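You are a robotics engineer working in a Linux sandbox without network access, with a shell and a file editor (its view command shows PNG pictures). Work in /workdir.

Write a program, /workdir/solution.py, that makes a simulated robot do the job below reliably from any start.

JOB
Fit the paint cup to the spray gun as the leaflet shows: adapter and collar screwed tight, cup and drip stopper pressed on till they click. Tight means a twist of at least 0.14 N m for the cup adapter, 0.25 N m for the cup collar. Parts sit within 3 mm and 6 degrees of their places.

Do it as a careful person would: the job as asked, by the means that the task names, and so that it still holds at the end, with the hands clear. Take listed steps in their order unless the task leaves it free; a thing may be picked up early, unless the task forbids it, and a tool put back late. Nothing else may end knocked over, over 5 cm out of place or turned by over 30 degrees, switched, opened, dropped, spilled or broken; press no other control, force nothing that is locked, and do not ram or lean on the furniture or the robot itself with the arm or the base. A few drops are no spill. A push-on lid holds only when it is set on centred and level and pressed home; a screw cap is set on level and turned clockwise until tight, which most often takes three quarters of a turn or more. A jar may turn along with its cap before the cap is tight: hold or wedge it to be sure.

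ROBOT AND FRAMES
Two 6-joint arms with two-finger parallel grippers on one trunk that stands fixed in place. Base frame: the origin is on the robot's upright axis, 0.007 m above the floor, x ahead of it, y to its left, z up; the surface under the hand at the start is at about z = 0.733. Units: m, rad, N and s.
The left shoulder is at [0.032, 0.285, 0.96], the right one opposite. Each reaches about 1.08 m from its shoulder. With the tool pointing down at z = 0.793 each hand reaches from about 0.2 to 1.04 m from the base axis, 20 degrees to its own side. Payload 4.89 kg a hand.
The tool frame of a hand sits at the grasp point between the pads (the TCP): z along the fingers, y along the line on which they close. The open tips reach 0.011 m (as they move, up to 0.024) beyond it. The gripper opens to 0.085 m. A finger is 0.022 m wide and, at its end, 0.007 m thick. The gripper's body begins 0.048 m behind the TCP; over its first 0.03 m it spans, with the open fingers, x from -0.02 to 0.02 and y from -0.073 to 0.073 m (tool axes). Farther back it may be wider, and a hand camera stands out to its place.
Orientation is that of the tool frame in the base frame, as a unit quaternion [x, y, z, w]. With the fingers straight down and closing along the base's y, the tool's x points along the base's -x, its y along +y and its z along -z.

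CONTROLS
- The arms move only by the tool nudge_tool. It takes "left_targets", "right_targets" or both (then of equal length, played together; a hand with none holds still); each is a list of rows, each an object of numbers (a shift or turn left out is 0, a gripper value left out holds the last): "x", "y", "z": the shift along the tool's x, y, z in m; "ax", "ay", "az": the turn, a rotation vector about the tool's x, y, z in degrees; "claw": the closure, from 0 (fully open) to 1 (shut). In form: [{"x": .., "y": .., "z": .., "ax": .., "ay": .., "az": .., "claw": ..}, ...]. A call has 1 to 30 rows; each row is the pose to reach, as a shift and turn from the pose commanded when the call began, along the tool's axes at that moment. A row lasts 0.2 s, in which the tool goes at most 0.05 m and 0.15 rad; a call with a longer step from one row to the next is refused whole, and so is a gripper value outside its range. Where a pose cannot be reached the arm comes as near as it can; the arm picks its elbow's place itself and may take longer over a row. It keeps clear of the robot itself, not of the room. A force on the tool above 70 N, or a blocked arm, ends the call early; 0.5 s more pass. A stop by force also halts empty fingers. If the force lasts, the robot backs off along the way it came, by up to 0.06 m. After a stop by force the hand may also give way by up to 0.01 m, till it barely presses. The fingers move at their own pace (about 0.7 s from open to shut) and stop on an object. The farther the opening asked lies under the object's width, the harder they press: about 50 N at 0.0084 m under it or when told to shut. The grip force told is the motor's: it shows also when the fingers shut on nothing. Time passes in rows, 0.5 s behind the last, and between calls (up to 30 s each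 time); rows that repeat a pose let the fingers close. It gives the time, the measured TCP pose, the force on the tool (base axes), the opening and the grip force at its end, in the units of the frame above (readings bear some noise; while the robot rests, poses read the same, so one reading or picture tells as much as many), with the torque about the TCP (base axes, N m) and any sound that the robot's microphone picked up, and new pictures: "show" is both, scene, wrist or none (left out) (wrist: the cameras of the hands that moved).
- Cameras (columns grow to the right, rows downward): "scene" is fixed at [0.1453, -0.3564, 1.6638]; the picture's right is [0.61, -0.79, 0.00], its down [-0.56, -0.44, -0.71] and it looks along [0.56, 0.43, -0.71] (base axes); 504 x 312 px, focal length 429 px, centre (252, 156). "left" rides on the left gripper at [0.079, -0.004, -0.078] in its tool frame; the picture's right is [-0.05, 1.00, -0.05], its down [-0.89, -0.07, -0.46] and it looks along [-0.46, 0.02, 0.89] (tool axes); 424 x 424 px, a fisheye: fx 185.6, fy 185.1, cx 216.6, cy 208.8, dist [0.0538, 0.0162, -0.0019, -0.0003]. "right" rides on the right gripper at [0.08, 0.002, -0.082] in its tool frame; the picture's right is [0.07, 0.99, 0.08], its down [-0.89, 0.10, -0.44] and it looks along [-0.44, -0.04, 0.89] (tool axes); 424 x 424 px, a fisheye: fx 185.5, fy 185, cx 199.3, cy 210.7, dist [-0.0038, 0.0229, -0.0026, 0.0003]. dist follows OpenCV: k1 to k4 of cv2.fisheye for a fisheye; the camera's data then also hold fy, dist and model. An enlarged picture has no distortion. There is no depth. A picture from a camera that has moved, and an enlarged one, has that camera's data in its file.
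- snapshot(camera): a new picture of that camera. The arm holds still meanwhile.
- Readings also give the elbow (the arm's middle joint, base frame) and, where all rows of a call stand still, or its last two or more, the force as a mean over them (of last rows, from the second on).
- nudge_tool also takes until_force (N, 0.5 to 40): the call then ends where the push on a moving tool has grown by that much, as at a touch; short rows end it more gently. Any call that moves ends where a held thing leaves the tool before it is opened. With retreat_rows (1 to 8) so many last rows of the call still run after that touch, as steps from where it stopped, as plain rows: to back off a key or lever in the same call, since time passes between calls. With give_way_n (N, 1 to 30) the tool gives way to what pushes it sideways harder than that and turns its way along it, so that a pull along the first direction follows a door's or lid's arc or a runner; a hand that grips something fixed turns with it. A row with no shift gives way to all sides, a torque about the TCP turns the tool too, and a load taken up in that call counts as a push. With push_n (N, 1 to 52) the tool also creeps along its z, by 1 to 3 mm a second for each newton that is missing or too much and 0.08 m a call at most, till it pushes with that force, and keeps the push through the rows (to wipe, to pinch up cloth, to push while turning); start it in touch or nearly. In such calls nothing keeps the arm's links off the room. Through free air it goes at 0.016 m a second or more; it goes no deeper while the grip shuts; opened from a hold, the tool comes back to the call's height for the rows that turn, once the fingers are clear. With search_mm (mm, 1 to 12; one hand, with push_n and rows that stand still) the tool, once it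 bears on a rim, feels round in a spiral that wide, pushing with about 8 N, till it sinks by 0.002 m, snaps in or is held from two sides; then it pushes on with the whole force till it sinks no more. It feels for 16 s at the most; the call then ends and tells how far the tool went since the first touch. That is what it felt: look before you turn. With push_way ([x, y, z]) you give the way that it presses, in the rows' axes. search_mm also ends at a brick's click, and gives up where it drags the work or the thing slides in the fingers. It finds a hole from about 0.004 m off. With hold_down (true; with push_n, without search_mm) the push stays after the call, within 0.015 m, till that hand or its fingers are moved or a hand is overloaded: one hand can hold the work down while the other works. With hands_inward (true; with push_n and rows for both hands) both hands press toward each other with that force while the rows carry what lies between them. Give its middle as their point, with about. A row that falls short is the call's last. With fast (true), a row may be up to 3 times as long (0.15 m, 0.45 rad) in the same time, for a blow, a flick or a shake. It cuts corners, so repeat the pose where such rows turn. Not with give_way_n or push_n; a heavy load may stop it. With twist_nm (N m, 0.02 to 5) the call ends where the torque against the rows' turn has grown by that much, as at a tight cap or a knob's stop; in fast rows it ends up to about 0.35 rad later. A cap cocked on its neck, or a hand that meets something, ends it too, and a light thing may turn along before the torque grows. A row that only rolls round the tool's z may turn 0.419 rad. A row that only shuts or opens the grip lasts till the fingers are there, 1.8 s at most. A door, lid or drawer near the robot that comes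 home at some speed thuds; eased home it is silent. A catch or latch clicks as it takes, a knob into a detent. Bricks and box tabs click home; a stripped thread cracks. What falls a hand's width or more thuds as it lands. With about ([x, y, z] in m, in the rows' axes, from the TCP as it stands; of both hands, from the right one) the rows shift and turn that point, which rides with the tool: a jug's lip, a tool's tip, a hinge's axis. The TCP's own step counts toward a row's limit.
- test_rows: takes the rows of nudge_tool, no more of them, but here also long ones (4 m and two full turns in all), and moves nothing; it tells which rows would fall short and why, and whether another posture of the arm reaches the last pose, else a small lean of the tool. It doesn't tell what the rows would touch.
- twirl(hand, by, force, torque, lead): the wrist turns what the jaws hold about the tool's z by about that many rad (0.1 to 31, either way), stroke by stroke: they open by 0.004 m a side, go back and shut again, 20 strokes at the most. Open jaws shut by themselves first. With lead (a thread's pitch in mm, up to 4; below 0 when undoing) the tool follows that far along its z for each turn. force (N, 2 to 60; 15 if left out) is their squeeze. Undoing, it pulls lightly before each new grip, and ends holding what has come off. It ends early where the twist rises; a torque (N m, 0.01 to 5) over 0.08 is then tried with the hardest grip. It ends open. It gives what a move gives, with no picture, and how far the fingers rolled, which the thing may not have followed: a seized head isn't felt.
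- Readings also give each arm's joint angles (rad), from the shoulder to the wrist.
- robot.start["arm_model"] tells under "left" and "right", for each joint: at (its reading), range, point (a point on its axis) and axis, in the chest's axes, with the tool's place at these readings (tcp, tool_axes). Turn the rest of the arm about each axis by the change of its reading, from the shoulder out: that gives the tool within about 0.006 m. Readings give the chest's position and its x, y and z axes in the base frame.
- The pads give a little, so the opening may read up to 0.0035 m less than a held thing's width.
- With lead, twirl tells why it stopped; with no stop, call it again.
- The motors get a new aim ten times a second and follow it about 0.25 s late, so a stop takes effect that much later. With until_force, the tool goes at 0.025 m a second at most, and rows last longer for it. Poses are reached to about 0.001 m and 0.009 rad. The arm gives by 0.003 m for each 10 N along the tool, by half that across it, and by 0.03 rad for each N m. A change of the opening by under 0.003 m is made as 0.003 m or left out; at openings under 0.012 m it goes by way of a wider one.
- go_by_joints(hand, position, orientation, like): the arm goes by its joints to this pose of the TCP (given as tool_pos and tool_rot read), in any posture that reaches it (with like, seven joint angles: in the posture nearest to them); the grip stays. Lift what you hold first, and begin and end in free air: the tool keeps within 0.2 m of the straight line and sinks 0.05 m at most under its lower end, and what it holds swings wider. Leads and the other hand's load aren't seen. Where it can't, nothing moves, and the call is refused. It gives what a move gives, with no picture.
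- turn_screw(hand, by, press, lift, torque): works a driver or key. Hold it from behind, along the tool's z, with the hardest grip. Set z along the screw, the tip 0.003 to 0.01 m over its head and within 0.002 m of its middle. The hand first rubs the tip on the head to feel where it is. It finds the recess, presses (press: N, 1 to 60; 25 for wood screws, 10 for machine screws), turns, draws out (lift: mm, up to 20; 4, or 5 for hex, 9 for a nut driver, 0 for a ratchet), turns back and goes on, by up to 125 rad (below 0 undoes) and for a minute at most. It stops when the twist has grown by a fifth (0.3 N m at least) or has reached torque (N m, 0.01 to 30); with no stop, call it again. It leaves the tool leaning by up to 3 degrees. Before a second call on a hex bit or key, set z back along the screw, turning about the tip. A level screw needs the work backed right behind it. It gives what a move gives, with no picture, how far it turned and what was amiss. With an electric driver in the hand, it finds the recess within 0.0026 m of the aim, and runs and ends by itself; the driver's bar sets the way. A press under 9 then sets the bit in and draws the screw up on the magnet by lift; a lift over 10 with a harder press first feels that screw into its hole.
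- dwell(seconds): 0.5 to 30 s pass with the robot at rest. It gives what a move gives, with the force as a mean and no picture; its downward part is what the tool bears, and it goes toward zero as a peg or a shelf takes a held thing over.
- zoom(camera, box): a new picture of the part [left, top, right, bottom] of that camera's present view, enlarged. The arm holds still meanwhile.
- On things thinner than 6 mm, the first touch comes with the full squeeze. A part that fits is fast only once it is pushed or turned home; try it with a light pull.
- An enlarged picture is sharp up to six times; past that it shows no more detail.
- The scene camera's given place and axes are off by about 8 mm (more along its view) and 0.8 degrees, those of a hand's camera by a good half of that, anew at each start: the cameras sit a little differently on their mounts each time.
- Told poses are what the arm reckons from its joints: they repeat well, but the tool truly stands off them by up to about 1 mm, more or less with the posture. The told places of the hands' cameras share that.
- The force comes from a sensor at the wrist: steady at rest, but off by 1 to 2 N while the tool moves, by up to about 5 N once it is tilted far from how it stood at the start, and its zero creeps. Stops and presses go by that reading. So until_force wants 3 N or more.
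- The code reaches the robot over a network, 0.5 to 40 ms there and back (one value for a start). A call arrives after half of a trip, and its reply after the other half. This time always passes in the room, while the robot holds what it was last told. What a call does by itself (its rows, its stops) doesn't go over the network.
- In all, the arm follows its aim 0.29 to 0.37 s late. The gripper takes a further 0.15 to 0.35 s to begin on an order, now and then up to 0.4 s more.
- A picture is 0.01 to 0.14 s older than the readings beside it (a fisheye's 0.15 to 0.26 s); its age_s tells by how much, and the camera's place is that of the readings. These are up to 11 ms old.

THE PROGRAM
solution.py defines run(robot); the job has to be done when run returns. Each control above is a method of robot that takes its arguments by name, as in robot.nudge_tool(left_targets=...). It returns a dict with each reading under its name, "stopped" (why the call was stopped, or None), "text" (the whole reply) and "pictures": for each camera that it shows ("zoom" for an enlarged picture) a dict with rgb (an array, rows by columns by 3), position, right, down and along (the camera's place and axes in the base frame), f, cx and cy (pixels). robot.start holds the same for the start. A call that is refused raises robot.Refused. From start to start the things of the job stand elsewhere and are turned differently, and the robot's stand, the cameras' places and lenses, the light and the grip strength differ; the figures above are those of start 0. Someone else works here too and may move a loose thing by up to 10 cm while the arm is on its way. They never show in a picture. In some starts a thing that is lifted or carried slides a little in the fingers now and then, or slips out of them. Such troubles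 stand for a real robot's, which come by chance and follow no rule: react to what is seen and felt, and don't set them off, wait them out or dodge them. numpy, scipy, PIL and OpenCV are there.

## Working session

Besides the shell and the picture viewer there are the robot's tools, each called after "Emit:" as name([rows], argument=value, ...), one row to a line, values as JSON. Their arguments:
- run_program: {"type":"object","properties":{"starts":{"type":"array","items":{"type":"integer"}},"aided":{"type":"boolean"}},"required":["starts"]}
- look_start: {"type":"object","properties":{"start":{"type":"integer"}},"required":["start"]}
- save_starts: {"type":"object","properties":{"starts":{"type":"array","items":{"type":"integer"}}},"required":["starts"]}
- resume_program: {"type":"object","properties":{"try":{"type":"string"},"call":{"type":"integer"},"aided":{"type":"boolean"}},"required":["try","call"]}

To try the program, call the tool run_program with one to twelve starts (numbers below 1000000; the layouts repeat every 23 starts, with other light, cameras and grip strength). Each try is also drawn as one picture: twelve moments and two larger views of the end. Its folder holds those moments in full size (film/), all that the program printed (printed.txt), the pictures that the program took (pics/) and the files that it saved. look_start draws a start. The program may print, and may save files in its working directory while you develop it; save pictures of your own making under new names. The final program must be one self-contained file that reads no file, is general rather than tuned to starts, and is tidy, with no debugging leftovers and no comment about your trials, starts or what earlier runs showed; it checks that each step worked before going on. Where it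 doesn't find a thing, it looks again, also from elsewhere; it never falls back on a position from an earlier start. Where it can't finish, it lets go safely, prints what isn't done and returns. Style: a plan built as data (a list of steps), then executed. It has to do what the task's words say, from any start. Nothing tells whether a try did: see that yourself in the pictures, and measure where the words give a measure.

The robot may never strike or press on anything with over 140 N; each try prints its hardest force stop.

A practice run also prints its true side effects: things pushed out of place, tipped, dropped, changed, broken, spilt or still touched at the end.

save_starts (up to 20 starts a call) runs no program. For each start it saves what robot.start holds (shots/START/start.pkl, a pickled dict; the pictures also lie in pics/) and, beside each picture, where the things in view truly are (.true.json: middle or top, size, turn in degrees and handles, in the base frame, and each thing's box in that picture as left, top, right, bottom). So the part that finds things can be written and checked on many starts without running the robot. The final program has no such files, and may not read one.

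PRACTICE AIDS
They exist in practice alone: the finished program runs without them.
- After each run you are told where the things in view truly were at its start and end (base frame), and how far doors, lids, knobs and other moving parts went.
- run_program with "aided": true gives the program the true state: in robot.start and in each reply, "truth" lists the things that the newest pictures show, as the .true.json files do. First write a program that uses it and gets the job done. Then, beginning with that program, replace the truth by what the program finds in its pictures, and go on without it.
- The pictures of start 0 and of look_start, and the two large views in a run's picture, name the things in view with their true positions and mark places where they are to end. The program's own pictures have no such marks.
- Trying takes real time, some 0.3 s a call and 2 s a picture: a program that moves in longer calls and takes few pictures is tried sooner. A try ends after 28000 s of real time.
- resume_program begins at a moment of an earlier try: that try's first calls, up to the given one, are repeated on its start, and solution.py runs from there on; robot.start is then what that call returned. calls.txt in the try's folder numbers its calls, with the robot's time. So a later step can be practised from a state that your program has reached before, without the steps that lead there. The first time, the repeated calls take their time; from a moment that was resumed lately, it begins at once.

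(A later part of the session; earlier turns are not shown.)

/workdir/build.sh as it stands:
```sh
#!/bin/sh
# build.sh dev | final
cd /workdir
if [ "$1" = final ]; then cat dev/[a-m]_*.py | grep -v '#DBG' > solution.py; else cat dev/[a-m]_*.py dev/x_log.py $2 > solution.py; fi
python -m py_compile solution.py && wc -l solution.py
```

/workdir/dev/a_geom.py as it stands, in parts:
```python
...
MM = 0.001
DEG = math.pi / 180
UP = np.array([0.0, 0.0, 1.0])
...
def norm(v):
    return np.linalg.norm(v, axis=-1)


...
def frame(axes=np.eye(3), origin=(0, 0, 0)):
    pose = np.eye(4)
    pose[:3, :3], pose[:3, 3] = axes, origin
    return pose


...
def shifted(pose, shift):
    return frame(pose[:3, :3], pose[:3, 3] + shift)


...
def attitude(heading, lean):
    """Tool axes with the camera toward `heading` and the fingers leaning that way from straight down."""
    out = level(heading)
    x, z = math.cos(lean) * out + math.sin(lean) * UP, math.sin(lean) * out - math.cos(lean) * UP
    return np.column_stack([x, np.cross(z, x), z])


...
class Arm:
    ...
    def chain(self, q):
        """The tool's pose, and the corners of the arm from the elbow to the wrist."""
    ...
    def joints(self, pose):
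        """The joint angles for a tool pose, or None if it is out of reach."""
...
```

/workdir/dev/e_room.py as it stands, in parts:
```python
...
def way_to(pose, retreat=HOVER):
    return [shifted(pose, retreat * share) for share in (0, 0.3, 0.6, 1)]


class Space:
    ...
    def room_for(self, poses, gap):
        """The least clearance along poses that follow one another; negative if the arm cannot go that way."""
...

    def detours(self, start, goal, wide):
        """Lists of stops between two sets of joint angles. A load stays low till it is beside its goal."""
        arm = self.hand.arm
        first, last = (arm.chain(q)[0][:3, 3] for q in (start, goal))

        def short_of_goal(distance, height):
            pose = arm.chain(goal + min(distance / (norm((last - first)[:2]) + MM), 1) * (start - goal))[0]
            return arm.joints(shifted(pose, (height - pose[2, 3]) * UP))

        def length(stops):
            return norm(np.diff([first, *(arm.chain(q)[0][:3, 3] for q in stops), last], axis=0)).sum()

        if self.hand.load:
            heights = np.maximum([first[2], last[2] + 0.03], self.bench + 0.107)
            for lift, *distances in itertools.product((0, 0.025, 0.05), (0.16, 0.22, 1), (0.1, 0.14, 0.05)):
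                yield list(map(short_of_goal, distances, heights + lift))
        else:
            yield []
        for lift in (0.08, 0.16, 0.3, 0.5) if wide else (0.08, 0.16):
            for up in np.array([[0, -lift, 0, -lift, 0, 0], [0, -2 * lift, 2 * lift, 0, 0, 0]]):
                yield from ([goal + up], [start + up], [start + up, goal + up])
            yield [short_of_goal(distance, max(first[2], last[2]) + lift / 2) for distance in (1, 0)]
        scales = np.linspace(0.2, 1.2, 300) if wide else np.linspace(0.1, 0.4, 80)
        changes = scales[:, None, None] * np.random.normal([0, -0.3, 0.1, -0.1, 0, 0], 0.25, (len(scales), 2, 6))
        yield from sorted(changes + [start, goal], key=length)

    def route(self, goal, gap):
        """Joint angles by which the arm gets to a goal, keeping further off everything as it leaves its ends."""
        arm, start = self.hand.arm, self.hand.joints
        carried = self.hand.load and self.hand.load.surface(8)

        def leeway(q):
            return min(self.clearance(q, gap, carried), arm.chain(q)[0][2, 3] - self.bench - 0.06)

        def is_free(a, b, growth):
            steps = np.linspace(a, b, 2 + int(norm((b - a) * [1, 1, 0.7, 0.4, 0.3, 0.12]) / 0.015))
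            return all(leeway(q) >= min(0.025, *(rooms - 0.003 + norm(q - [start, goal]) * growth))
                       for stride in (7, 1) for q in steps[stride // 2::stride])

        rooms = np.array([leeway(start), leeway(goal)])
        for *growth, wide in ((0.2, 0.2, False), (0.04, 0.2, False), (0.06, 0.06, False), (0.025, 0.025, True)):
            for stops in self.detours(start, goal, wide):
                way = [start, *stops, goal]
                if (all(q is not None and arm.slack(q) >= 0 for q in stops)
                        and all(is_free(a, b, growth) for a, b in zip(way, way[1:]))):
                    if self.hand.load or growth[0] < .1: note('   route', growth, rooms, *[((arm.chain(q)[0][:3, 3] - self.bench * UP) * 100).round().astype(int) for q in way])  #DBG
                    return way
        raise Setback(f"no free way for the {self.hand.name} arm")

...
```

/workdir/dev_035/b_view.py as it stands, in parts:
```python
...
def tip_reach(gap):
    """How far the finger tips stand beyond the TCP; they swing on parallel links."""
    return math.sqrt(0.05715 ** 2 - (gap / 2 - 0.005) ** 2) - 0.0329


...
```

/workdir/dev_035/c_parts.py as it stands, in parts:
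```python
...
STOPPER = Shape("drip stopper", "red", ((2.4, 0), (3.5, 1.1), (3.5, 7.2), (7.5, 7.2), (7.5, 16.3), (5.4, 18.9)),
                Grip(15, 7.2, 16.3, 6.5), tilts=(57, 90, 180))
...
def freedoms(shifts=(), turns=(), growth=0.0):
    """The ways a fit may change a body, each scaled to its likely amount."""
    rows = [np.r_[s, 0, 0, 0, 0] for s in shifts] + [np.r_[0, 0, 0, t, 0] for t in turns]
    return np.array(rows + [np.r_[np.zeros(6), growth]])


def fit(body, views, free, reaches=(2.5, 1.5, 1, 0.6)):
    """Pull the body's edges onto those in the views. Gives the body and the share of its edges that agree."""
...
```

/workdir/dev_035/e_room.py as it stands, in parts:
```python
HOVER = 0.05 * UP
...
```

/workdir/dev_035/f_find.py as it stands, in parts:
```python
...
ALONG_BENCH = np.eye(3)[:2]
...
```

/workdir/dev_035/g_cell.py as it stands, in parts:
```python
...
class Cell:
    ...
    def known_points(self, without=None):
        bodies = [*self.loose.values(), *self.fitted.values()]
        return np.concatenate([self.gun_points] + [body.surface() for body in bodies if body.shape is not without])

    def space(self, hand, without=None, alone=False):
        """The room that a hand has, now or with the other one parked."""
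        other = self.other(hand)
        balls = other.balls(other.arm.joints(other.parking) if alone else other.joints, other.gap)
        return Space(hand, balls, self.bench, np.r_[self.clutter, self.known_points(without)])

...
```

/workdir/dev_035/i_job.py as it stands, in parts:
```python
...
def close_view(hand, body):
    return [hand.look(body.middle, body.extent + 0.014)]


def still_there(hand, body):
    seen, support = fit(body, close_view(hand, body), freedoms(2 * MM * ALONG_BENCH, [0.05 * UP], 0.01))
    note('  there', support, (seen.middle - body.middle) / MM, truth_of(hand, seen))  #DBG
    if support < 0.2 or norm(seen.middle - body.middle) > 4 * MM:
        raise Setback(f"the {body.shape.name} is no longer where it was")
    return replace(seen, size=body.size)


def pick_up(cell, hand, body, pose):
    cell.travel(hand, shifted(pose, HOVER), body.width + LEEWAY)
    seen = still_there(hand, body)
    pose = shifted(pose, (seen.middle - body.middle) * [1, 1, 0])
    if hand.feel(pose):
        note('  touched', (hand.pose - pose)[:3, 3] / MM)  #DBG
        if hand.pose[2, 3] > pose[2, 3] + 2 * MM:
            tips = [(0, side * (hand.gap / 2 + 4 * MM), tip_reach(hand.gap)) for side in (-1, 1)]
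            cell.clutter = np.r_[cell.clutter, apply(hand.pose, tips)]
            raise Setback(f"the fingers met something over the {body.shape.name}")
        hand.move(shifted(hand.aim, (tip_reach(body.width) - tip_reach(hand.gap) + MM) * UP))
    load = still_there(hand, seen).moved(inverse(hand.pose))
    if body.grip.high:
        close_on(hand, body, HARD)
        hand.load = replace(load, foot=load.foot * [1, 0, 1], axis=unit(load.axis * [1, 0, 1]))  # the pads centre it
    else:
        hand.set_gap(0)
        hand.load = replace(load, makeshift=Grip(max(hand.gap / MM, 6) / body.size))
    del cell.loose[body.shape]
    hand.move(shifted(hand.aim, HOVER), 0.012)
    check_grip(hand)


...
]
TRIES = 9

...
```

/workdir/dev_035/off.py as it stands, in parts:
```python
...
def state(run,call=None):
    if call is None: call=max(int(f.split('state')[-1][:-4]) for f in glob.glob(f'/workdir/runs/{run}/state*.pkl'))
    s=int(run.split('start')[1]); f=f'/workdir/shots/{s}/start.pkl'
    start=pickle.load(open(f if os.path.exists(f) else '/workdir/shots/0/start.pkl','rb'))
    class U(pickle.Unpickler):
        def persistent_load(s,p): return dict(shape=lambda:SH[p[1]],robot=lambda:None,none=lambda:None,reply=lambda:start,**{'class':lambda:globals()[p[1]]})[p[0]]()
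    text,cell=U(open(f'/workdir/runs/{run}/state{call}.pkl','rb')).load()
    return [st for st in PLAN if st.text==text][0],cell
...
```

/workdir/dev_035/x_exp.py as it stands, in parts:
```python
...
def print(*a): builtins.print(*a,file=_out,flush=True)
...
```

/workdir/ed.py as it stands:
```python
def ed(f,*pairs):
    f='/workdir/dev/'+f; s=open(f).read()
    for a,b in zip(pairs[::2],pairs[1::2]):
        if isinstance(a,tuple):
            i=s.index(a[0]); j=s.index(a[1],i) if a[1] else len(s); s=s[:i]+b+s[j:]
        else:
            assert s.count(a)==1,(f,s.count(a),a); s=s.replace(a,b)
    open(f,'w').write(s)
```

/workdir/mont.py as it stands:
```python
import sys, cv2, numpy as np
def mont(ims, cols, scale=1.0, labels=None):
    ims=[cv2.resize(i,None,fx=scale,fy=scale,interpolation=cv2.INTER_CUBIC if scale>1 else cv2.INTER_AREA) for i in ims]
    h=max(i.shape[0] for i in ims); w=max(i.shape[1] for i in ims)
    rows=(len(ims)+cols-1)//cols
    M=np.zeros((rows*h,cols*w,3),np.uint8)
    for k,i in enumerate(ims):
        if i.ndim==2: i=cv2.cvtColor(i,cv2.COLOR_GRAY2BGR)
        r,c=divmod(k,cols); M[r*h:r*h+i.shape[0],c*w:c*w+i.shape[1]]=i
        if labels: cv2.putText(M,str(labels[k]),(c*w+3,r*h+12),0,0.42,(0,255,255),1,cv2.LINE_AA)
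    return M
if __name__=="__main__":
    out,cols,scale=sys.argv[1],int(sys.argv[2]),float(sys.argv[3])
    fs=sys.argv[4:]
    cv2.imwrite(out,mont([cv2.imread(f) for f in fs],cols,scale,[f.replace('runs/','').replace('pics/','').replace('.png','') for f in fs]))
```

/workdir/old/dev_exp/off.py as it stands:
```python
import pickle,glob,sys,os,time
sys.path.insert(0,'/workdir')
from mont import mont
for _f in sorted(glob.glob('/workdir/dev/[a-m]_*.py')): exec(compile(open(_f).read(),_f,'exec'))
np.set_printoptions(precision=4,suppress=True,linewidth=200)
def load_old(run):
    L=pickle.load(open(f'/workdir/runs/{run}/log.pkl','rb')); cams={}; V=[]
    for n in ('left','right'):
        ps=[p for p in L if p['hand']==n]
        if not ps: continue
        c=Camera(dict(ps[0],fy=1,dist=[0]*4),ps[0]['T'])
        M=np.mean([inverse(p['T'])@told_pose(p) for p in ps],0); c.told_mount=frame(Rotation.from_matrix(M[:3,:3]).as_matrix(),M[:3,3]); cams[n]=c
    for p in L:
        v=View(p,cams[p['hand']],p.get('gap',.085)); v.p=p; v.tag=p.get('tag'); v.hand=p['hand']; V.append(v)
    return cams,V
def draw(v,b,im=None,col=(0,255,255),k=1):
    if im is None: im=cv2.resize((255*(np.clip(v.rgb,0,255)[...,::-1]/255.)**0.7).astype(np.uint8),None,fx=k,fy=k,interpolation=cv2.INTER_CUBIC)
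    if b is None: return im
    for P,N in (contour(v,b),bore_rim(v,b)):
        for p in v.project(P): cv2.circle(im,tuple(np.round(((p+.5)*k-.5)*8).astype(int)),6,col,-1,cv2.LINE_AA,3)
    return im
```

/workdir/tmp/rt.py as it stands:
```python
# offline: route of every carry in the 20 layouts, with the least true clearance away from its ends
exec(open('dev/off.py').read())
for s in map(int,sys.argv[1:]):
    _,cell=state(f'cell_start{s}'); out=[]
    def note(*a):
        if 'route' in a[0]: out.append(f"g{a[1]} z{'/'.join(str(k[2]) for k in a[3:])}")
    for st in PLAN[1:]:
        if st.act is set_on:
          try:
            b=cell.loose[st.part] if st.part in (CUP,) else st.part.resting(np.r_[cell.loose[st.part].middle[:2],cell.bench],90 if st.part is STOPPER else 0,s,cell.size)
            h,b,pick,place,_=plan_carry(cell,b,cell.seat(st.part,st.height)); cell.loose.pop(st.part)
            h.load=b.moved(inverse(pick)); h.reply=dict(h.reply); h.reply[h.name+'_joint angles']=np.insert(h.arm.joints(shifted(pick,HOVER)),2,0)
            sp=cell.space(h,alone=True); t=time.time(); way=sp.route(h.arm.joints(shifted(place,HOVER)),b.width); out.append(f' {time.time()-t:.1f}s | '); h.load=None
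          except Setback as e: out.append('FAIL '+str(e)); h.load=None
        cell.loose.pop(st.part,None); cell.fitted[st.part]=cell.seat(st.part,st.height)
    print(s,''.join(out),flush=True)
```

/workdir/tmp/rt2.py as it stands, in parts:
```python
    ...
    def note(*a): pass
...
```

View /workdir/tmp/a.png

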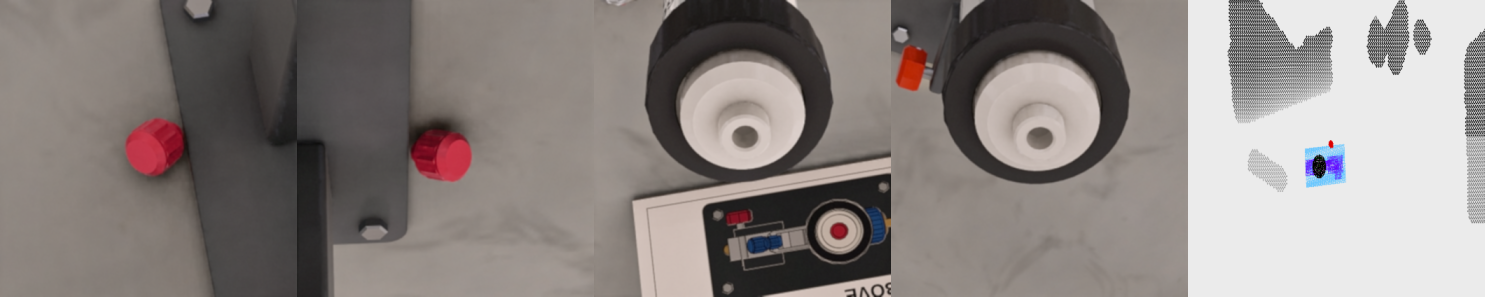

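```bash
cd /workdir && cat > tmp/t2.py <<'E'
exec(open('dev/off.py').read())
_,cell=state('032_start19',506); b=cell.loose[STOPPER]
print(cell.hands[0].arm.low,cell.hands[0].arm.high, cell.gun[:3,3], cell.gun[:3,0])
for h in cell.hands:
  sp=cell.space(h,STOPPER,alone=True); print(h.name)
  for lean in (-70,-55,-40,-25,-10,10,25,40,55,70):
    r=[]
    for hd in range(0,360,20):
        ax=attitude(hd*DEG,lean*DEG); p=frame(ax,b.middle+UP*(11*MM*abs(math.sin(lean*DEG))-3*MM)-ax[:,2]*tip_reach(.015)); q=h.arm.joints(p)
        r.append('  .' if q is None or h.arm.joints(shifted(p,HOVER)) is None else f'{max(sp.room_for(way_to(p),.027)/MM,-99):3.0f}')
    print(f'{lean:4d}',*r)
E
python3 tmp/t2.py
```

```text
[-2.9271 -1.6181  0.2    -1.1119  0.4    -3.0143] [2.9271 1.9148 2.8223 4.7248 2.7416 3.0143] [0.8512 0.1154 0.8754] [-0.0698  0.9976  0.    ]
left
 -70   .   .   .   .   .   . -99 -99 -99 -99 -99 -99   .   .   .   .   .   .
 -55   .   .   .   . -99 -99 -99 -99 -99 -99 -99 -99   .   .   .   .   .   .
 -40   .   .   .   . -11 -15 -38 -38 -26 -22 -22 -24 -22   .   .   .   .   .
 -25   .   .   .   . -28 -32 -57 -65 -48 -40 -38 -35 -49   .   .   .   .   .
 -10   .   .   .   . -47 -45 -45 -46 -43 -33 -21 -20   .   .   .   .   .   .
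  10 -33 -21 -21   .   .   .   .   .   .   .   .   .   . -47 -45 -45 -46   .
  25 -40 -38 -35 -49   .   .   .   .   .   .   .   .   . -28 -32 -57 -65   .
  40 -22 -22 -24 -22   .   .   .   .   .   .   .   .   . -11 -20 -38 -38   .
  55 -22 -25 -21   .   .   .   .   .   .   .   .   .   . -10 -22 -40 -33   .
  70   . -99 -99   .   .   .   .   .   .   .   .   .   .   .   . -99 -99   .
right
 -70   .   .   .   .   .   .   .   . -99 -99 -99 -99 -99 -99   .   .   .   .
 -55   .   .   .   .   .   .   .   . -99 -99 -99 -99 -99 -99   .   .   .   .
 -40   .   .   .   .   .   .   .   . -26 -22 -22 -24 -22 -15   .   .   .   .
 -25   .   .   .   .   .   .   .   . -48 -40 -38 -35 -22 -21   .   .   .   .
 -10   .   .   .   .   .   .   .   .   .   .   .   .   .   .   .   .   .   .
  10   .   .   .   .   .   .   .   .   .   .   .   .   .   .   .   .   .   .
  25 -40   . -35 -22 -21   .   .   .   .   .   .   .   .   .   .   .   . -48
  40 -22   . -24 -22 -15   .   .   .   .   .   .   .   .   .   .   .   . -26
  55 -22   . -21 -16 -11   .   .   .   .   .   .   .   .   .   .   .   . -22
  70 -99   . -99 -99 -99   .   .   .   .   .   .   .   .   .   .   .   . -99
```

```bash
cd /workdir && cat mkres.py; python3 - <<'E'
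from ed import ed
ed('i_job.py','''def still_there(hand, body):
    seen, support = fit(body, close_view(hand, body), freedoms(2 * MM * ALONG_BENCH, [0.05 * UP], 0.01))
''','''def still_there(cell, hand, body):
    """The part as the hand's camera sees it now, unless the gun or another part hides it."""
    views = close_view(hand, body)
    if cdist(np.linspace(views[0].eye, body.middle, 30)[:-6], cell.known_points(body.shape)).min() < 4 * MM:
        note('  hidden')  #DBG
        return body
    seen, support = fit(body, views, freedoms(2 * MM * ALONG_BENCH, [0.05 * UP], 0.01))
''','seen = still_there(hand, body)','seen = still_there(cell, hand, body)','still_there(hand, seen)','still_there(cell, hand, seen)',
'TRIES = 9','TRIES = 14  # for each part')
E
grep -v '#DBG' dev/[a-i]_*.py -h | awk 'length>120'
```

```text
# mkres.py run call [extra.py] : build a solution that goes on from the state saved at that STEP
import sys,zlib,base64,os
b=base64.b85encode(zlib.compress(open(f'runs/{sys.argv[1]}/state{sys.argv[2]}.pkl','rb').read())).decode()
open('tmp/res.py','w').write(f'''
import zlib,base64,io
_Cell=Cell
class _Resumed:
    park=Cell.park
    def __new__(c,robot):
        class U(pickle.Unpickler):
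            def persistent_load(s,p): return dict(shape=lambda:[x for x in PARTS if x.name==p[1]][0],robot=lambda:robot,none=lambda:None,reply=lambda:robot.start,**{{'class':lambda:_Cell if p[1]=='Cell' else globals()[p[1]]}})[p[0]]()
        text,cell=U(io.BytesIO(zlib.decompress(base64.b85decode({b!r})))).load()
        PLAN[:]=PLAN[[s.text for s in PLAN].index(text):][:STEPS]
        return cell
Cell=_Resumed; STEPS={os.environ.get("STEPS",99)}
'''+(open(sys.argv[3]).read() if len(sys.argv)>3 else ''))
os.system('./build.sh dev tmp/res.py')
```

```bash
cd /workdir && STEPS=1 python3 mkres.py 036_start62 504
```

```text
2028 solution.py
```

Emit:
resume_program(try="036_start62", call=504, aided=true)

```text
start 62: the program crashed; ended at 967 s after 0 calls; force stops 0; side effects: none; picture: runs/037_start62/film.png
truly, at the start (base frame, m): inlet strainer middle [0.645, 0.204, 0.763], turned 148.0 degrees; cup sieve middle [0.757, 0.075, 0.759], turned 174.0 degrees; cup lid middle [0.847, -0.053, 0.762], turned 62.0 degrees; cup adapter middle [0.728, 0.287, 0.761], turned -83.0 degrees; paint cup middle [0.647, 0.401, 0.772], turned 15.0 degrees; cup collar middle [0.711, -0.179, 0.76], turned 41.0 degrees; drip stopper middle [0.691, 0.176, 0.755], turned 2.0 degrees
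truly, at the end (base frame, m): inlet strainer middle [0.858, 0.09, 0.885], turned 91.0 degrees; cup sieve middle [0.857, 0.09, 0.958], turned 175.0 degrees; cup lid middle [0.903, 0.107, 0.767], turned -51.0 degrees; cup adapter middle [0.857, 0.09, 0.882], turned -137.0 degrees; paint cup middle [0.857, 0.09, 0.923], turned -145.0 degrees; cup collar middle [0.711, -0.179, 0.76], turned 41.0 degrees; drip stopper middle [0.691, 0.176, 0.755], turned 2.0 degrees; leaflet middle [1.078, 0.302, 0.889], turned -104.0 degrees; cup holder middle [0.816, 0.339, 0.755], turned -63.0 degrees
Traceback (most recent call last):
  File "solution.py", line 2015, in run
    try: _run(_Counted(robot))
         ~~~~^^^^^^^^^^^^^^^^^
  File "solution.py", line 1942, in run
    note('STEP', step.text)  #DBG
    ~~~~^^^^^^^^^^^^^^^^^^^
  File "solution.py", line 1979, in note
    with open(f'state{_T[2]}.pkl','wb') as f: _P(f).dump((a[1],sys._getframe(1).f_locals['cell']))
                                              ~~~~~~~~~~^^^^^^^^^^^^^^^^^^^^^^^^^^^^^^^^^^^^^^^^^^
_pickle.PicklingError: Can't pickle <class '<run_path>.Cell'>: import of module '<run_path>' failed
```

```bash
cd /workdir && STEPS=1 python3 mkres.py 032_start15 129
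```

```text
2028 solution.py
```

Emit:
resume_program(try="032_start15", call=129, aided=true)

```text
start 15: the program crashed; ended at 215 s after 0 calls; force stops 0; side effects: none; picture: runs/038_start15/film.png
truly, at the start (base frame, m): inlet strainer middle [0.884, 0.178, 0.75], turned -110.0 degrees; cup sieve middle [0.645, 0.127, 0.746], turned 35.0 degrees; cup lid middle [0.73, -0.078, 0.75], turned 54.0 degrees; cup adapter middle [0.795, -0.1, 0.748], turned 91.0 degrees; paint cup middle [0.706, 0.005, 0.759], turned 154.0 degrees; cup collar middle [0.747, -0.186, 0.747], turned -103.0 degrees; cup holder middle [0.811, 0.374, 0.743], turned -82.0 degrees
truly, at the end (base frame, m): inlet strainer middle [1.051, 0.17, 0.741], turned 169.0 degrees; cup sieve middle [0.645, 0.127, 0.746], turned 35.0 degrees; cup lid middle [0.73, -0.078, 0.75], turned 54.0 degrees; cup adapter middle [0.795, -0.1, 0.748], turned 91.0 degrees; paint cup middle [0.706, 0.005, 0.759], turned 154.0 degrees; cup collar middle [0.747, -0.186, 0.747], turned -103.0 degrees; leaflet middle [1.116, 0.32, 0.871], turned -70.0 degrees; cup holder middle [0.811, 0.374, 0.743], turned -82.0 degrees
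Traceback (most recent call last):
  File "solution.py", line 2015, in run
    try: _run(_Counted(robot))
         ~~~~^^^^^^^^^^^^^^^^^
  File "solution.py", line 1942, in run
    note('STEP', step.text)  #DBG
    ~~~~^^^^^^^^^^^^^^^^^^^
  File "solution.py", line 1979, in note
    with open(f'state{_T[2]}.pkl','wb') as f: _P(f).dump((a[1],sys._getframe(1).f_locals['cell']))
                                              ~~~~~~~~~~^^^^^^^^^^^^^^^^^^^^^^^^^^^^^^^^^^^^^^^^^^
_pickle.PicklingError: Can't pickle <class '<run_path>.Cell'>: import of module '<run_path>' failed
```

```bash
cd /workdir && sed -i 's/^Cell=_Resumed;/_P.dump=lambda *a:None; Cell=_Resumed;/' mkres.py && STEPS=1 python3 mkres.py 036_start62 504
```

```text
2028 solution.py
```

Emit:
resume_program(try="036_start62", call=504, aided=true)

```text
start 62: the program ran to its end; ended at 1954 s after 449 calls; force stops 0; side effects: cup lid on the floor; picture: runs/039_start62/film.png
truly, at the start (base frame, m): inlet strainer middle [0.645, 0.204, 0.763], turned 148.0 degrees; cup sieve middle [0.757, 0.075, 0.759], turned 174.0 degrees; cup lid middle [0.847, -0.053, 0.762], turned 62.0 degrees; cup adapter middle [0.728, 0.287, 0.761], turned -83.0 degrees; paint cup middle [0.647, 0.401, 0.772], turned 15.0 degrees; cup collar middle [0.711, -0.179, 0.76], turned 41.0 degrees; drip stopper middle [0.691, 0.176, 0.755], turned 2.0 degrees
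truly, at the end (base frame, m): inlet strainer middle [0.858, 0.09, 0.885], turned 91.0 degrees; cup sieve middle [0.857, 0.09, 0.958], turned 175.0 degrees; cup lid middle [0.02, 0.359, 0.023], turned -119.0 degrees; cup adapter middle [0.857, 0.09, 0.882], turned -137.0 degrees; paint cup middle [0.857, 0.09, 0.923], turned -145.0 degrees; cup collar middle [0.711, -0.179, 0.76], turned 41.0 degrees; drip stopper middle [0.691, 0.176, 0.755], turned 2.0 degrees
Setback: the left hand did not get there: stopped in row 9 (left hand): the held thing left the tool
Setback: the cup lid is not to be found
Setback: the cup lid is not to be found
Setback: the cup lid is not to be found
Setback: the cup lid is not to be found
Setback: the cup lid is not to be found
Setback: the cup lid is not to be found
Setback: the cup lid is not to be found
Setback: the cup lid is not to be found
Not done: put the lid on
```

```bash
cd /workdir && STEPS=1 python3 mkres.py 032_start15 129
```

```text
2028 solution.py
```

Emit:
resume_program(try="032_start15", call=129, aided=true)

```text
start 15: the program ran to its end; ended at 462 s after 128 calls; force stops 0; side effects: none; picture: runs/040_start15/film.png
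truly, at the start (base frame, m): inlet strainer middle [0.884, 0.178, 0.75], turned -110.0 degrees; cup sieve middle [0.645, 0.127, 0.746], turned 35.0 degrees; cup lid middle [0.73, -0.078, 0.75], turned 54.0 degrees; cup adapter middle [0.795, -0.1, 0.748], turned 91.0 degrees; paint cup middle [0.706, 0.005, 0.759], turned 154.0 degrees; cup collar middle [0.747, -0.186, 0.747], turned -103.0 degrees; cup holder middle [0.811, 0.374, 0.743], turned -82.0 degrees
truly, at the end (base frame, m): inlet strainer middle [0.848, 0.103, 0.866], turned 32.0 degrees; cup sieve middle [0.645, 0.127, 0.746], turned 35.0 degrees; cup lid middle [0.73, -0.078, 0.75], turned 54.0 degrees; cup adapter middle [0.795, -0.1, 0.748], turned 91.0 degrees; paint cup middle [0.706, 0.005, 0.759], turned 154.0 degrees; cup collar middle [0.747, -0.186, 0.747], turned -103.0 degrees
Setback: the fingers met something over the inlet strainer
Setback: the inlet strainer is no longer where it was
Done: the cup is fitted.
```

```bash
cd /workdir && grep -v -E 'rival|perch|twist|stroke|trimmed|candidate| loose ' runs/039_start62/log.txt | head -16 | cut -c1-210; echo; grep -v -E 'rival|perch|twist|stroke|trimmed|candidate| loose ' runs/040_start15/log.txt | cut -c1-210
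```

```text
   0.0 c0 v-1 STEP put the lid on
1027.2 c35 v19 located <lid [899.6 105.9 751.6] ax [0.294 0.023 0.956] x1.020> (true [-1.   0.8  0.9] tilt 16/17)
1027.2 c35 v19   seat [  46.0818   16.1467 -211.3257] 17.13 (true [  45.1   16.9 -210.4] tilt 16/0)
1041.6 c39 v21   seat [-0.4787 -0.0422  0.4586] 0.5034 (true [-0.9 -0.1  0.4] tilt 0/0)
1041.6 c39 v21 carry 28.45 left Grip(width=np.float64(43.456191230636975), low=0.0, high=0.0, floor=-inf) pick (h 160 lean 3 roll -13) place (h 217 lean -13 roll -5) <lid [670.   -0.7 755.2] ax [0. 0. 1.] x1.01
1041.6 c39 v21    route [0.06, 0.06] [0.3061 0.0037] [82 10 37] [79 12 49] [95 18 19] [91 11  9]
1053.4 c41 v22   hidden
1056.2 c43 v23   hidden
1060.7 c46 v23    route [0.025, 0.025] [0.0018 0.0325] [91 11  9] [93 17 33] [64  5 30] [66  0  9]
1064.9 c47 v23   ! heard: thud
1064.9 c47 v23   ! stopped in row 9 (left hand): the held thing left the tool; the commanded pose is now the measured one
1064.9 c47 v23 PRINT Setback: the left hand did not get there: stopped in row 9 (left hand): the held thing left the tool
1066.4 c48 v23   ! heard: thud, thud
1067.4 c49 v23 STEP put the lid on
1161.0 c99 v49 PRINT Setback: the cup lid is not to be found
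1161.0 c99 v49 STEP put the lid on

   0.0 c0 v-1 STEP put the strainer into the inlet
 222.1 c4 v1 located <strainer [1047.6  155.4  740.1] ax [ 0.195  0.981 -0.006] x0.974> (true [0.5 0.1 1. ] tilt 90/90)
 222.1 c4 v1   seat [ 203.0055   67.383  -125.8892] 90.37 (true [ 203.5   67.4 -124.9] tilt 90/0)
 222.1 c4 v1 carry 29.85 left Grip(width=np.float64(26.11367251273951), low=0.0, high=0.0, floor=-inf) pick (h 339 lean 48 roll 0) place (h 66 lean 1 roll 7) <strainer [694.2 220.6 748. ] ax [-0.954  0.3    0. 
 232.4 c7 v2   there 0.9907 [0.0355 0.3206 0.    ] (true [ 0.4 -0.3  1. ] tilt 90/90)
 235.3 c8 v2   touched [-0.3932 -0.6951  7.7873]
 235.3 c8 v2 PRINT Setback: the fingers met something over the inlet strainer
 238.5 c10 v2 STEP put the strainer into the inlet
 298.7 c46 v20 located <strainer [1047.4  155.4  740.2] ax [0.185 0.983 0.012] x0.976> (true [0.9 0.  0.7] tilt 90/89)
 298.7 c46 v20   seat [ 202.6063   67.4332 -125.5102] 89.32 (true [ 203.5   67.4 -124.9] tilt 90/0)
 298.7 c46 v20 carry 26.84 left Grip(width=np.float64(25.87683953495988), low=0.0, high=0.0, floor=-inf) pick (h 10 lean 32 roll 1) place (h 123 lean 46 roll 6) <strainer [694.5 228.3 748. ] ax [-0.976 -0.217  
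 306.8 c48 v21   there 0.9906 [-0.0312  0.3262 -0.    ] (true [ 0.9 -0.3  0.7] tilt 90/89)
 309.5 c50 v22   there 0.9811 [0.132  0.2059 0.    ] (true [ 0.8 -0.5  0.7] tilt 90/89)
 313.3 c52 v22    route [0.2, 0.2] [0.0115 0.023 ] [104  17   8] [103  17  21] [66 22 19] [68 21  8]
 321.1 c55 v23   load 0.2 [ 4.2512 -6.0779 -2.521 ] 0.004702 0.1 prior (true [ 0.8  0.2 -2. ] tilt 74/90) seen (true [-3.5  6.3  0.5] tilt 74/90)
 389.7 c95 v41 located <strainer [688.2 214.1 740.6] ax [-0.543  0.84  -0.002] x0.973> (true [0.9 0.4 0.5] tilt 90/90)
 389.7 c95 v41   seat [-167.3803  124.0252 -125.3186] 90.14 (true [-166.5  124.4 -124.9] tilt 90/0)
 389.7 c95 v41 carry 3.971 left None pick (h 303 lean 15 roll 1) place (h 150 lean -75 roll -0) seat <strainer [23.4  0.  29.5] ax [-0.966 -0.    -0.259] x0.973>
 397.0 c97 v42   there 0 [0. 0. 0.] (true [30.9 53.4  0.5] tilt 90/90)
 397.0 c97 v42 PRINT Setback: the inlet strainer is no longer where it was
 400.5 c99 v42 STEP put the strainer into the inlet
 427.0 c111 v48 located <strainer [721.  269.2 740.5] ax [-0.701  0.713  0.004] x0.974> (true [0.4 0.2 0.4] tilt 90/90)
 427.0 c111 v48   seat [-136.8955  177.2723 -125.2658] 89.76 (true [-136.5  177.4 -124.9] tilt 90/0)
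 427.0 c111 v48 carry 3.175 left None pick (h 134 lean -15 roll 4) place (h 315 lean 75 roll -0) seat <strainer [-23.4   0.   29.5] ax [ 0.966 -0.    -0.259] x0.974>
 429.9 c113 v49   there 1 [-0.0944 -0.165   0.    ] (true [0.5 0.3 0.4] tilt 90/90)
 432.8 c115 v50   there 0.9706 [-0.0126  0.539   0.    ] (true [ 0.5 -0.2  0.4] tilt 90/90)
 437.5 c118 v50    route [0.2, 0.2] [0.0179 0.0376] [70 29  8] [70 29 11] [82 20 23] [83 12 20]
 447.0 c122 v51   load 1 [-0.6961  0.4809 -0.6082] 0.09439 1 prior (true [-0.   0.4 -0.9] tilt 1/0) seen (true [ 0.7 -0.1 -0.3] tilt 1/0)
 451.4 c124 v51   at [ 0.4341 -0.034   0.9402] proud 0.9402
 451.4 c124 v51   at [ 0.4341 -0.034   0.9402] proud 0.9402
 454.9 c127 v52   seat [ 0.2392  0.158  -0.802 ] 0.2577 (true [0.5 0.4 0.1] tilt 0/0)
 461.7 c128 v52 PRINT Done: the cup is fitted.
 461.7 c128 v52 cpu 28.48
```

```bash
cd /workdir && python3 - <<'E'
s=open('dev/e_room.py').read()
a=s.index('    def detours'); b=s.index('    def route')
s=s[:a]+'''    def detours(self, start, goal, wide):
        """Lists of stops between two sets of joint angles, the best first. A load stays low till it is by its goal."""
        arm = self.hand.arm
        first, last = (arm.chain(q)[0][:3, 3] for q in (start, goal))
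        heights = np.maximum([first[2], last[2] + 0.03], self.bench + 0.107)

        def short_of_goal(distance, height, aside=(0, 0)):
            pose = arm.chain(goal + min(distance / (norm((last - first)[:2]) + MM), 1) * (start - goal))[0]
            return arm.joints(shifted(pose, [*aside, height - pose[2, 3]]))

        def effort(stops):
            places = [first, *(arm.chain(q)[0][:3, 3] for q in stops if q is not None), last]
            return norm(np.diff(places, axis=0)).sum() + 2 * sum(place[2] - first[2] for place in places)

        usual, others = [[]], []
        for lift in (0.08, 0.16, 0.3, 0.5) if wide else (0.08, 0.16):
            for up in np.array([[0, -lift, 0, -lift, 0, 0], [0, -2 * lift, 2 * lift, 0, 0, 0]]):
                usual += [[goal + up], [start + up], [start + up, goal + up]]
            usual.append([short_of_goal(distance, max(first[2], last[2]) + lift / 2) for distance in (1, 0)])
        for scale in np.linspace(0.2, 1.2, 300) if wide else np.linspace(0.1, 0.4, 50):
            others.append([start, goal] + scale * np.random.normal([0, -0.3, 0.1, -0.1, 0, 0], 0.25, (2, 6)))
        if self.hand.load:
            others += usual + [list(map(short_of_goal, np.random.uniform((0.16, 0.05), (0.4, 0.14)), heights, asides))
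                               for asides in np.random.normal(0, 0.05, (100, 2, 2))]
            usual = [list(map(short_of_goal, distances, heights + lift))
                     for lift, *distances in itertools.product((0, 0.025, 0.05), (0.16, 0.22, 1), (0.1, 0.14, 0.05))]
        return usual + sorted(others, key=effort)

'''+s[b:]
open('dev/e_room.py','w').write(s)
E
grep -v '#DBG' dev/e_room.py | awk 'length>120'; (timeout 550 python3 tmp/rt.py 0 1 2 3 4 5 6 7 8 9 > tmp/o1 2>&1 & timeout 550 python3 tmp/rt.py 10 11 12 13 14 15 16 17 18 19 > tmp/o2 2>&1; wait); cat tmp/o1 tmp/o2 | sed 's/g\[0.2, 0.2\] z//g; s/ 0\.[0-9]s//g'
```

```text
0 9/11/24/21 | 8/13/25/20 | 9/11/26/23 | 9/11/31/28 | 9/11/33/30 | 7/11/31/28 | 8/11/33/30 | 
1 9/11/24/21 | 8/13/26/20 | 9/11/26/23 | 9/11/32/29 | 9/11/34/31 | 7/11/32/29 | 7/11/34/31 | 
2 9/11/24/21 | 8/11/23/20 | 9/11/27/24 | 9/11/32/29 | 9/11/33/30 | 7/17/37/28 3.6s | 8/11/34/31 | 
3 9/11/24/21 | 8/11/23/20 | 9/11/26/23 | 9/11/32/29 | 8/11/33/30 | 7/9/32/28 2.2s | 8/11/34/31 | 
4 9/11/24/21 | 7/11/23/20 | 9/11/26/23 | 9/11/31/28 | 8/11/32/29 | 7/11/30/27 | 8/11/33/30 | 
5 9/11/23/20 | 8/13/25/20 | 9/11/26/23 | 9/11/31/28 | 9/11/32/29 | 7/13/33/28 | 8/11/33/30 | 
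6 9/11/25/22 | 8/11/24/21 | 9/11/27/24 | 9/11/33/30 | 8/11/34/31 | 7/13/34/29 1.3s | 8/11/35/32 | 
7 9/11/25/22 | 8/13/26/21 1.1s | 9/11/28/25 | 9/11/33/30 | 9/11/35/32 | 7/13/35/30 | 8/24/26/8 | 
8 9/11/24/21 | 8/11/23/20 | 8/11/27/24 | 9/11/32/29 | 9/11/33/30 | 7/13/34/29 | 8/11/34/31 | 
9 9/11/23/20 | 7/13/25/19 | 8/13/27/22 1.2s | 9/11/30/27 | 9/11/31/28 | 7/11/30/27 | 8/11/33/30 | 
10 9/11/25/22 | 8/16/24/21 | 9/11/27/24 | 9/11/33/30 | 8/11/34/31 | 7/13/35/29 | 8/11/35/32 | 
11 9/11/24/21 | 8/13/26/20 | 9/11/27/24 | 9/11/32/29 | 9/11/33/30 | 7/11/31/28 | 8/11/35/32 | 
12 9/11/25/22 | 8/13/26/21 | 9/11/27/24 | 9/11/32/29 | 9/11/34/31 | 7/11/32/29 | 8/11/35/32 | 
13 9/11/23/20 | 7/11/22/19 | 9/11/26/23 | 8/11/30/27 | 8/11/31/28 | 7/11/29/26 | 8/12/25/29 | 
14 9/11/25/22 | 8/11/24/21 | 9/11/26/23 | 9/11/32/29 | 9/11/34/31 | 7/13/34/29 1.0s | 8/11/35/32 | 
15 9/16/16/21 | 7/13/25/19 | 9/11/25/22 | 9/11/30/27 | 8/11/32/29 | 7/11/30/27 | 8/11/33/30 | 
16 9/11/24/21 | 8/11/23/20 | 9/11/26/23 | 9/11/32/29 | 9/11/33/30 | 7/11/31/28 | 8/11/34/31 | 
17 9/11/24/21 | 8/11/23/20 | 9/11/27/24 | 8/29/23/8 | 9/11/33/30 | 7/11/32/29 | 8/11/34/31 | 
18 9/11/25/22 | 8/13/27/21 | 9/11/28/25 | 9/11/33/30 1.3s | 8/11/35/32 | 7/11/33/30 | 8/11/36/33 | 
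19 9/11/25/22 | 8/11/24/21 | 9/11/26/23 | 9/11/33/30 | 9/9/32/31 | 7/15/37/29 3.0s | 8/11/12/9 | 
```

```bash
cd /workdir && ./build.sh dev
```

```text
2018 solution.py
```

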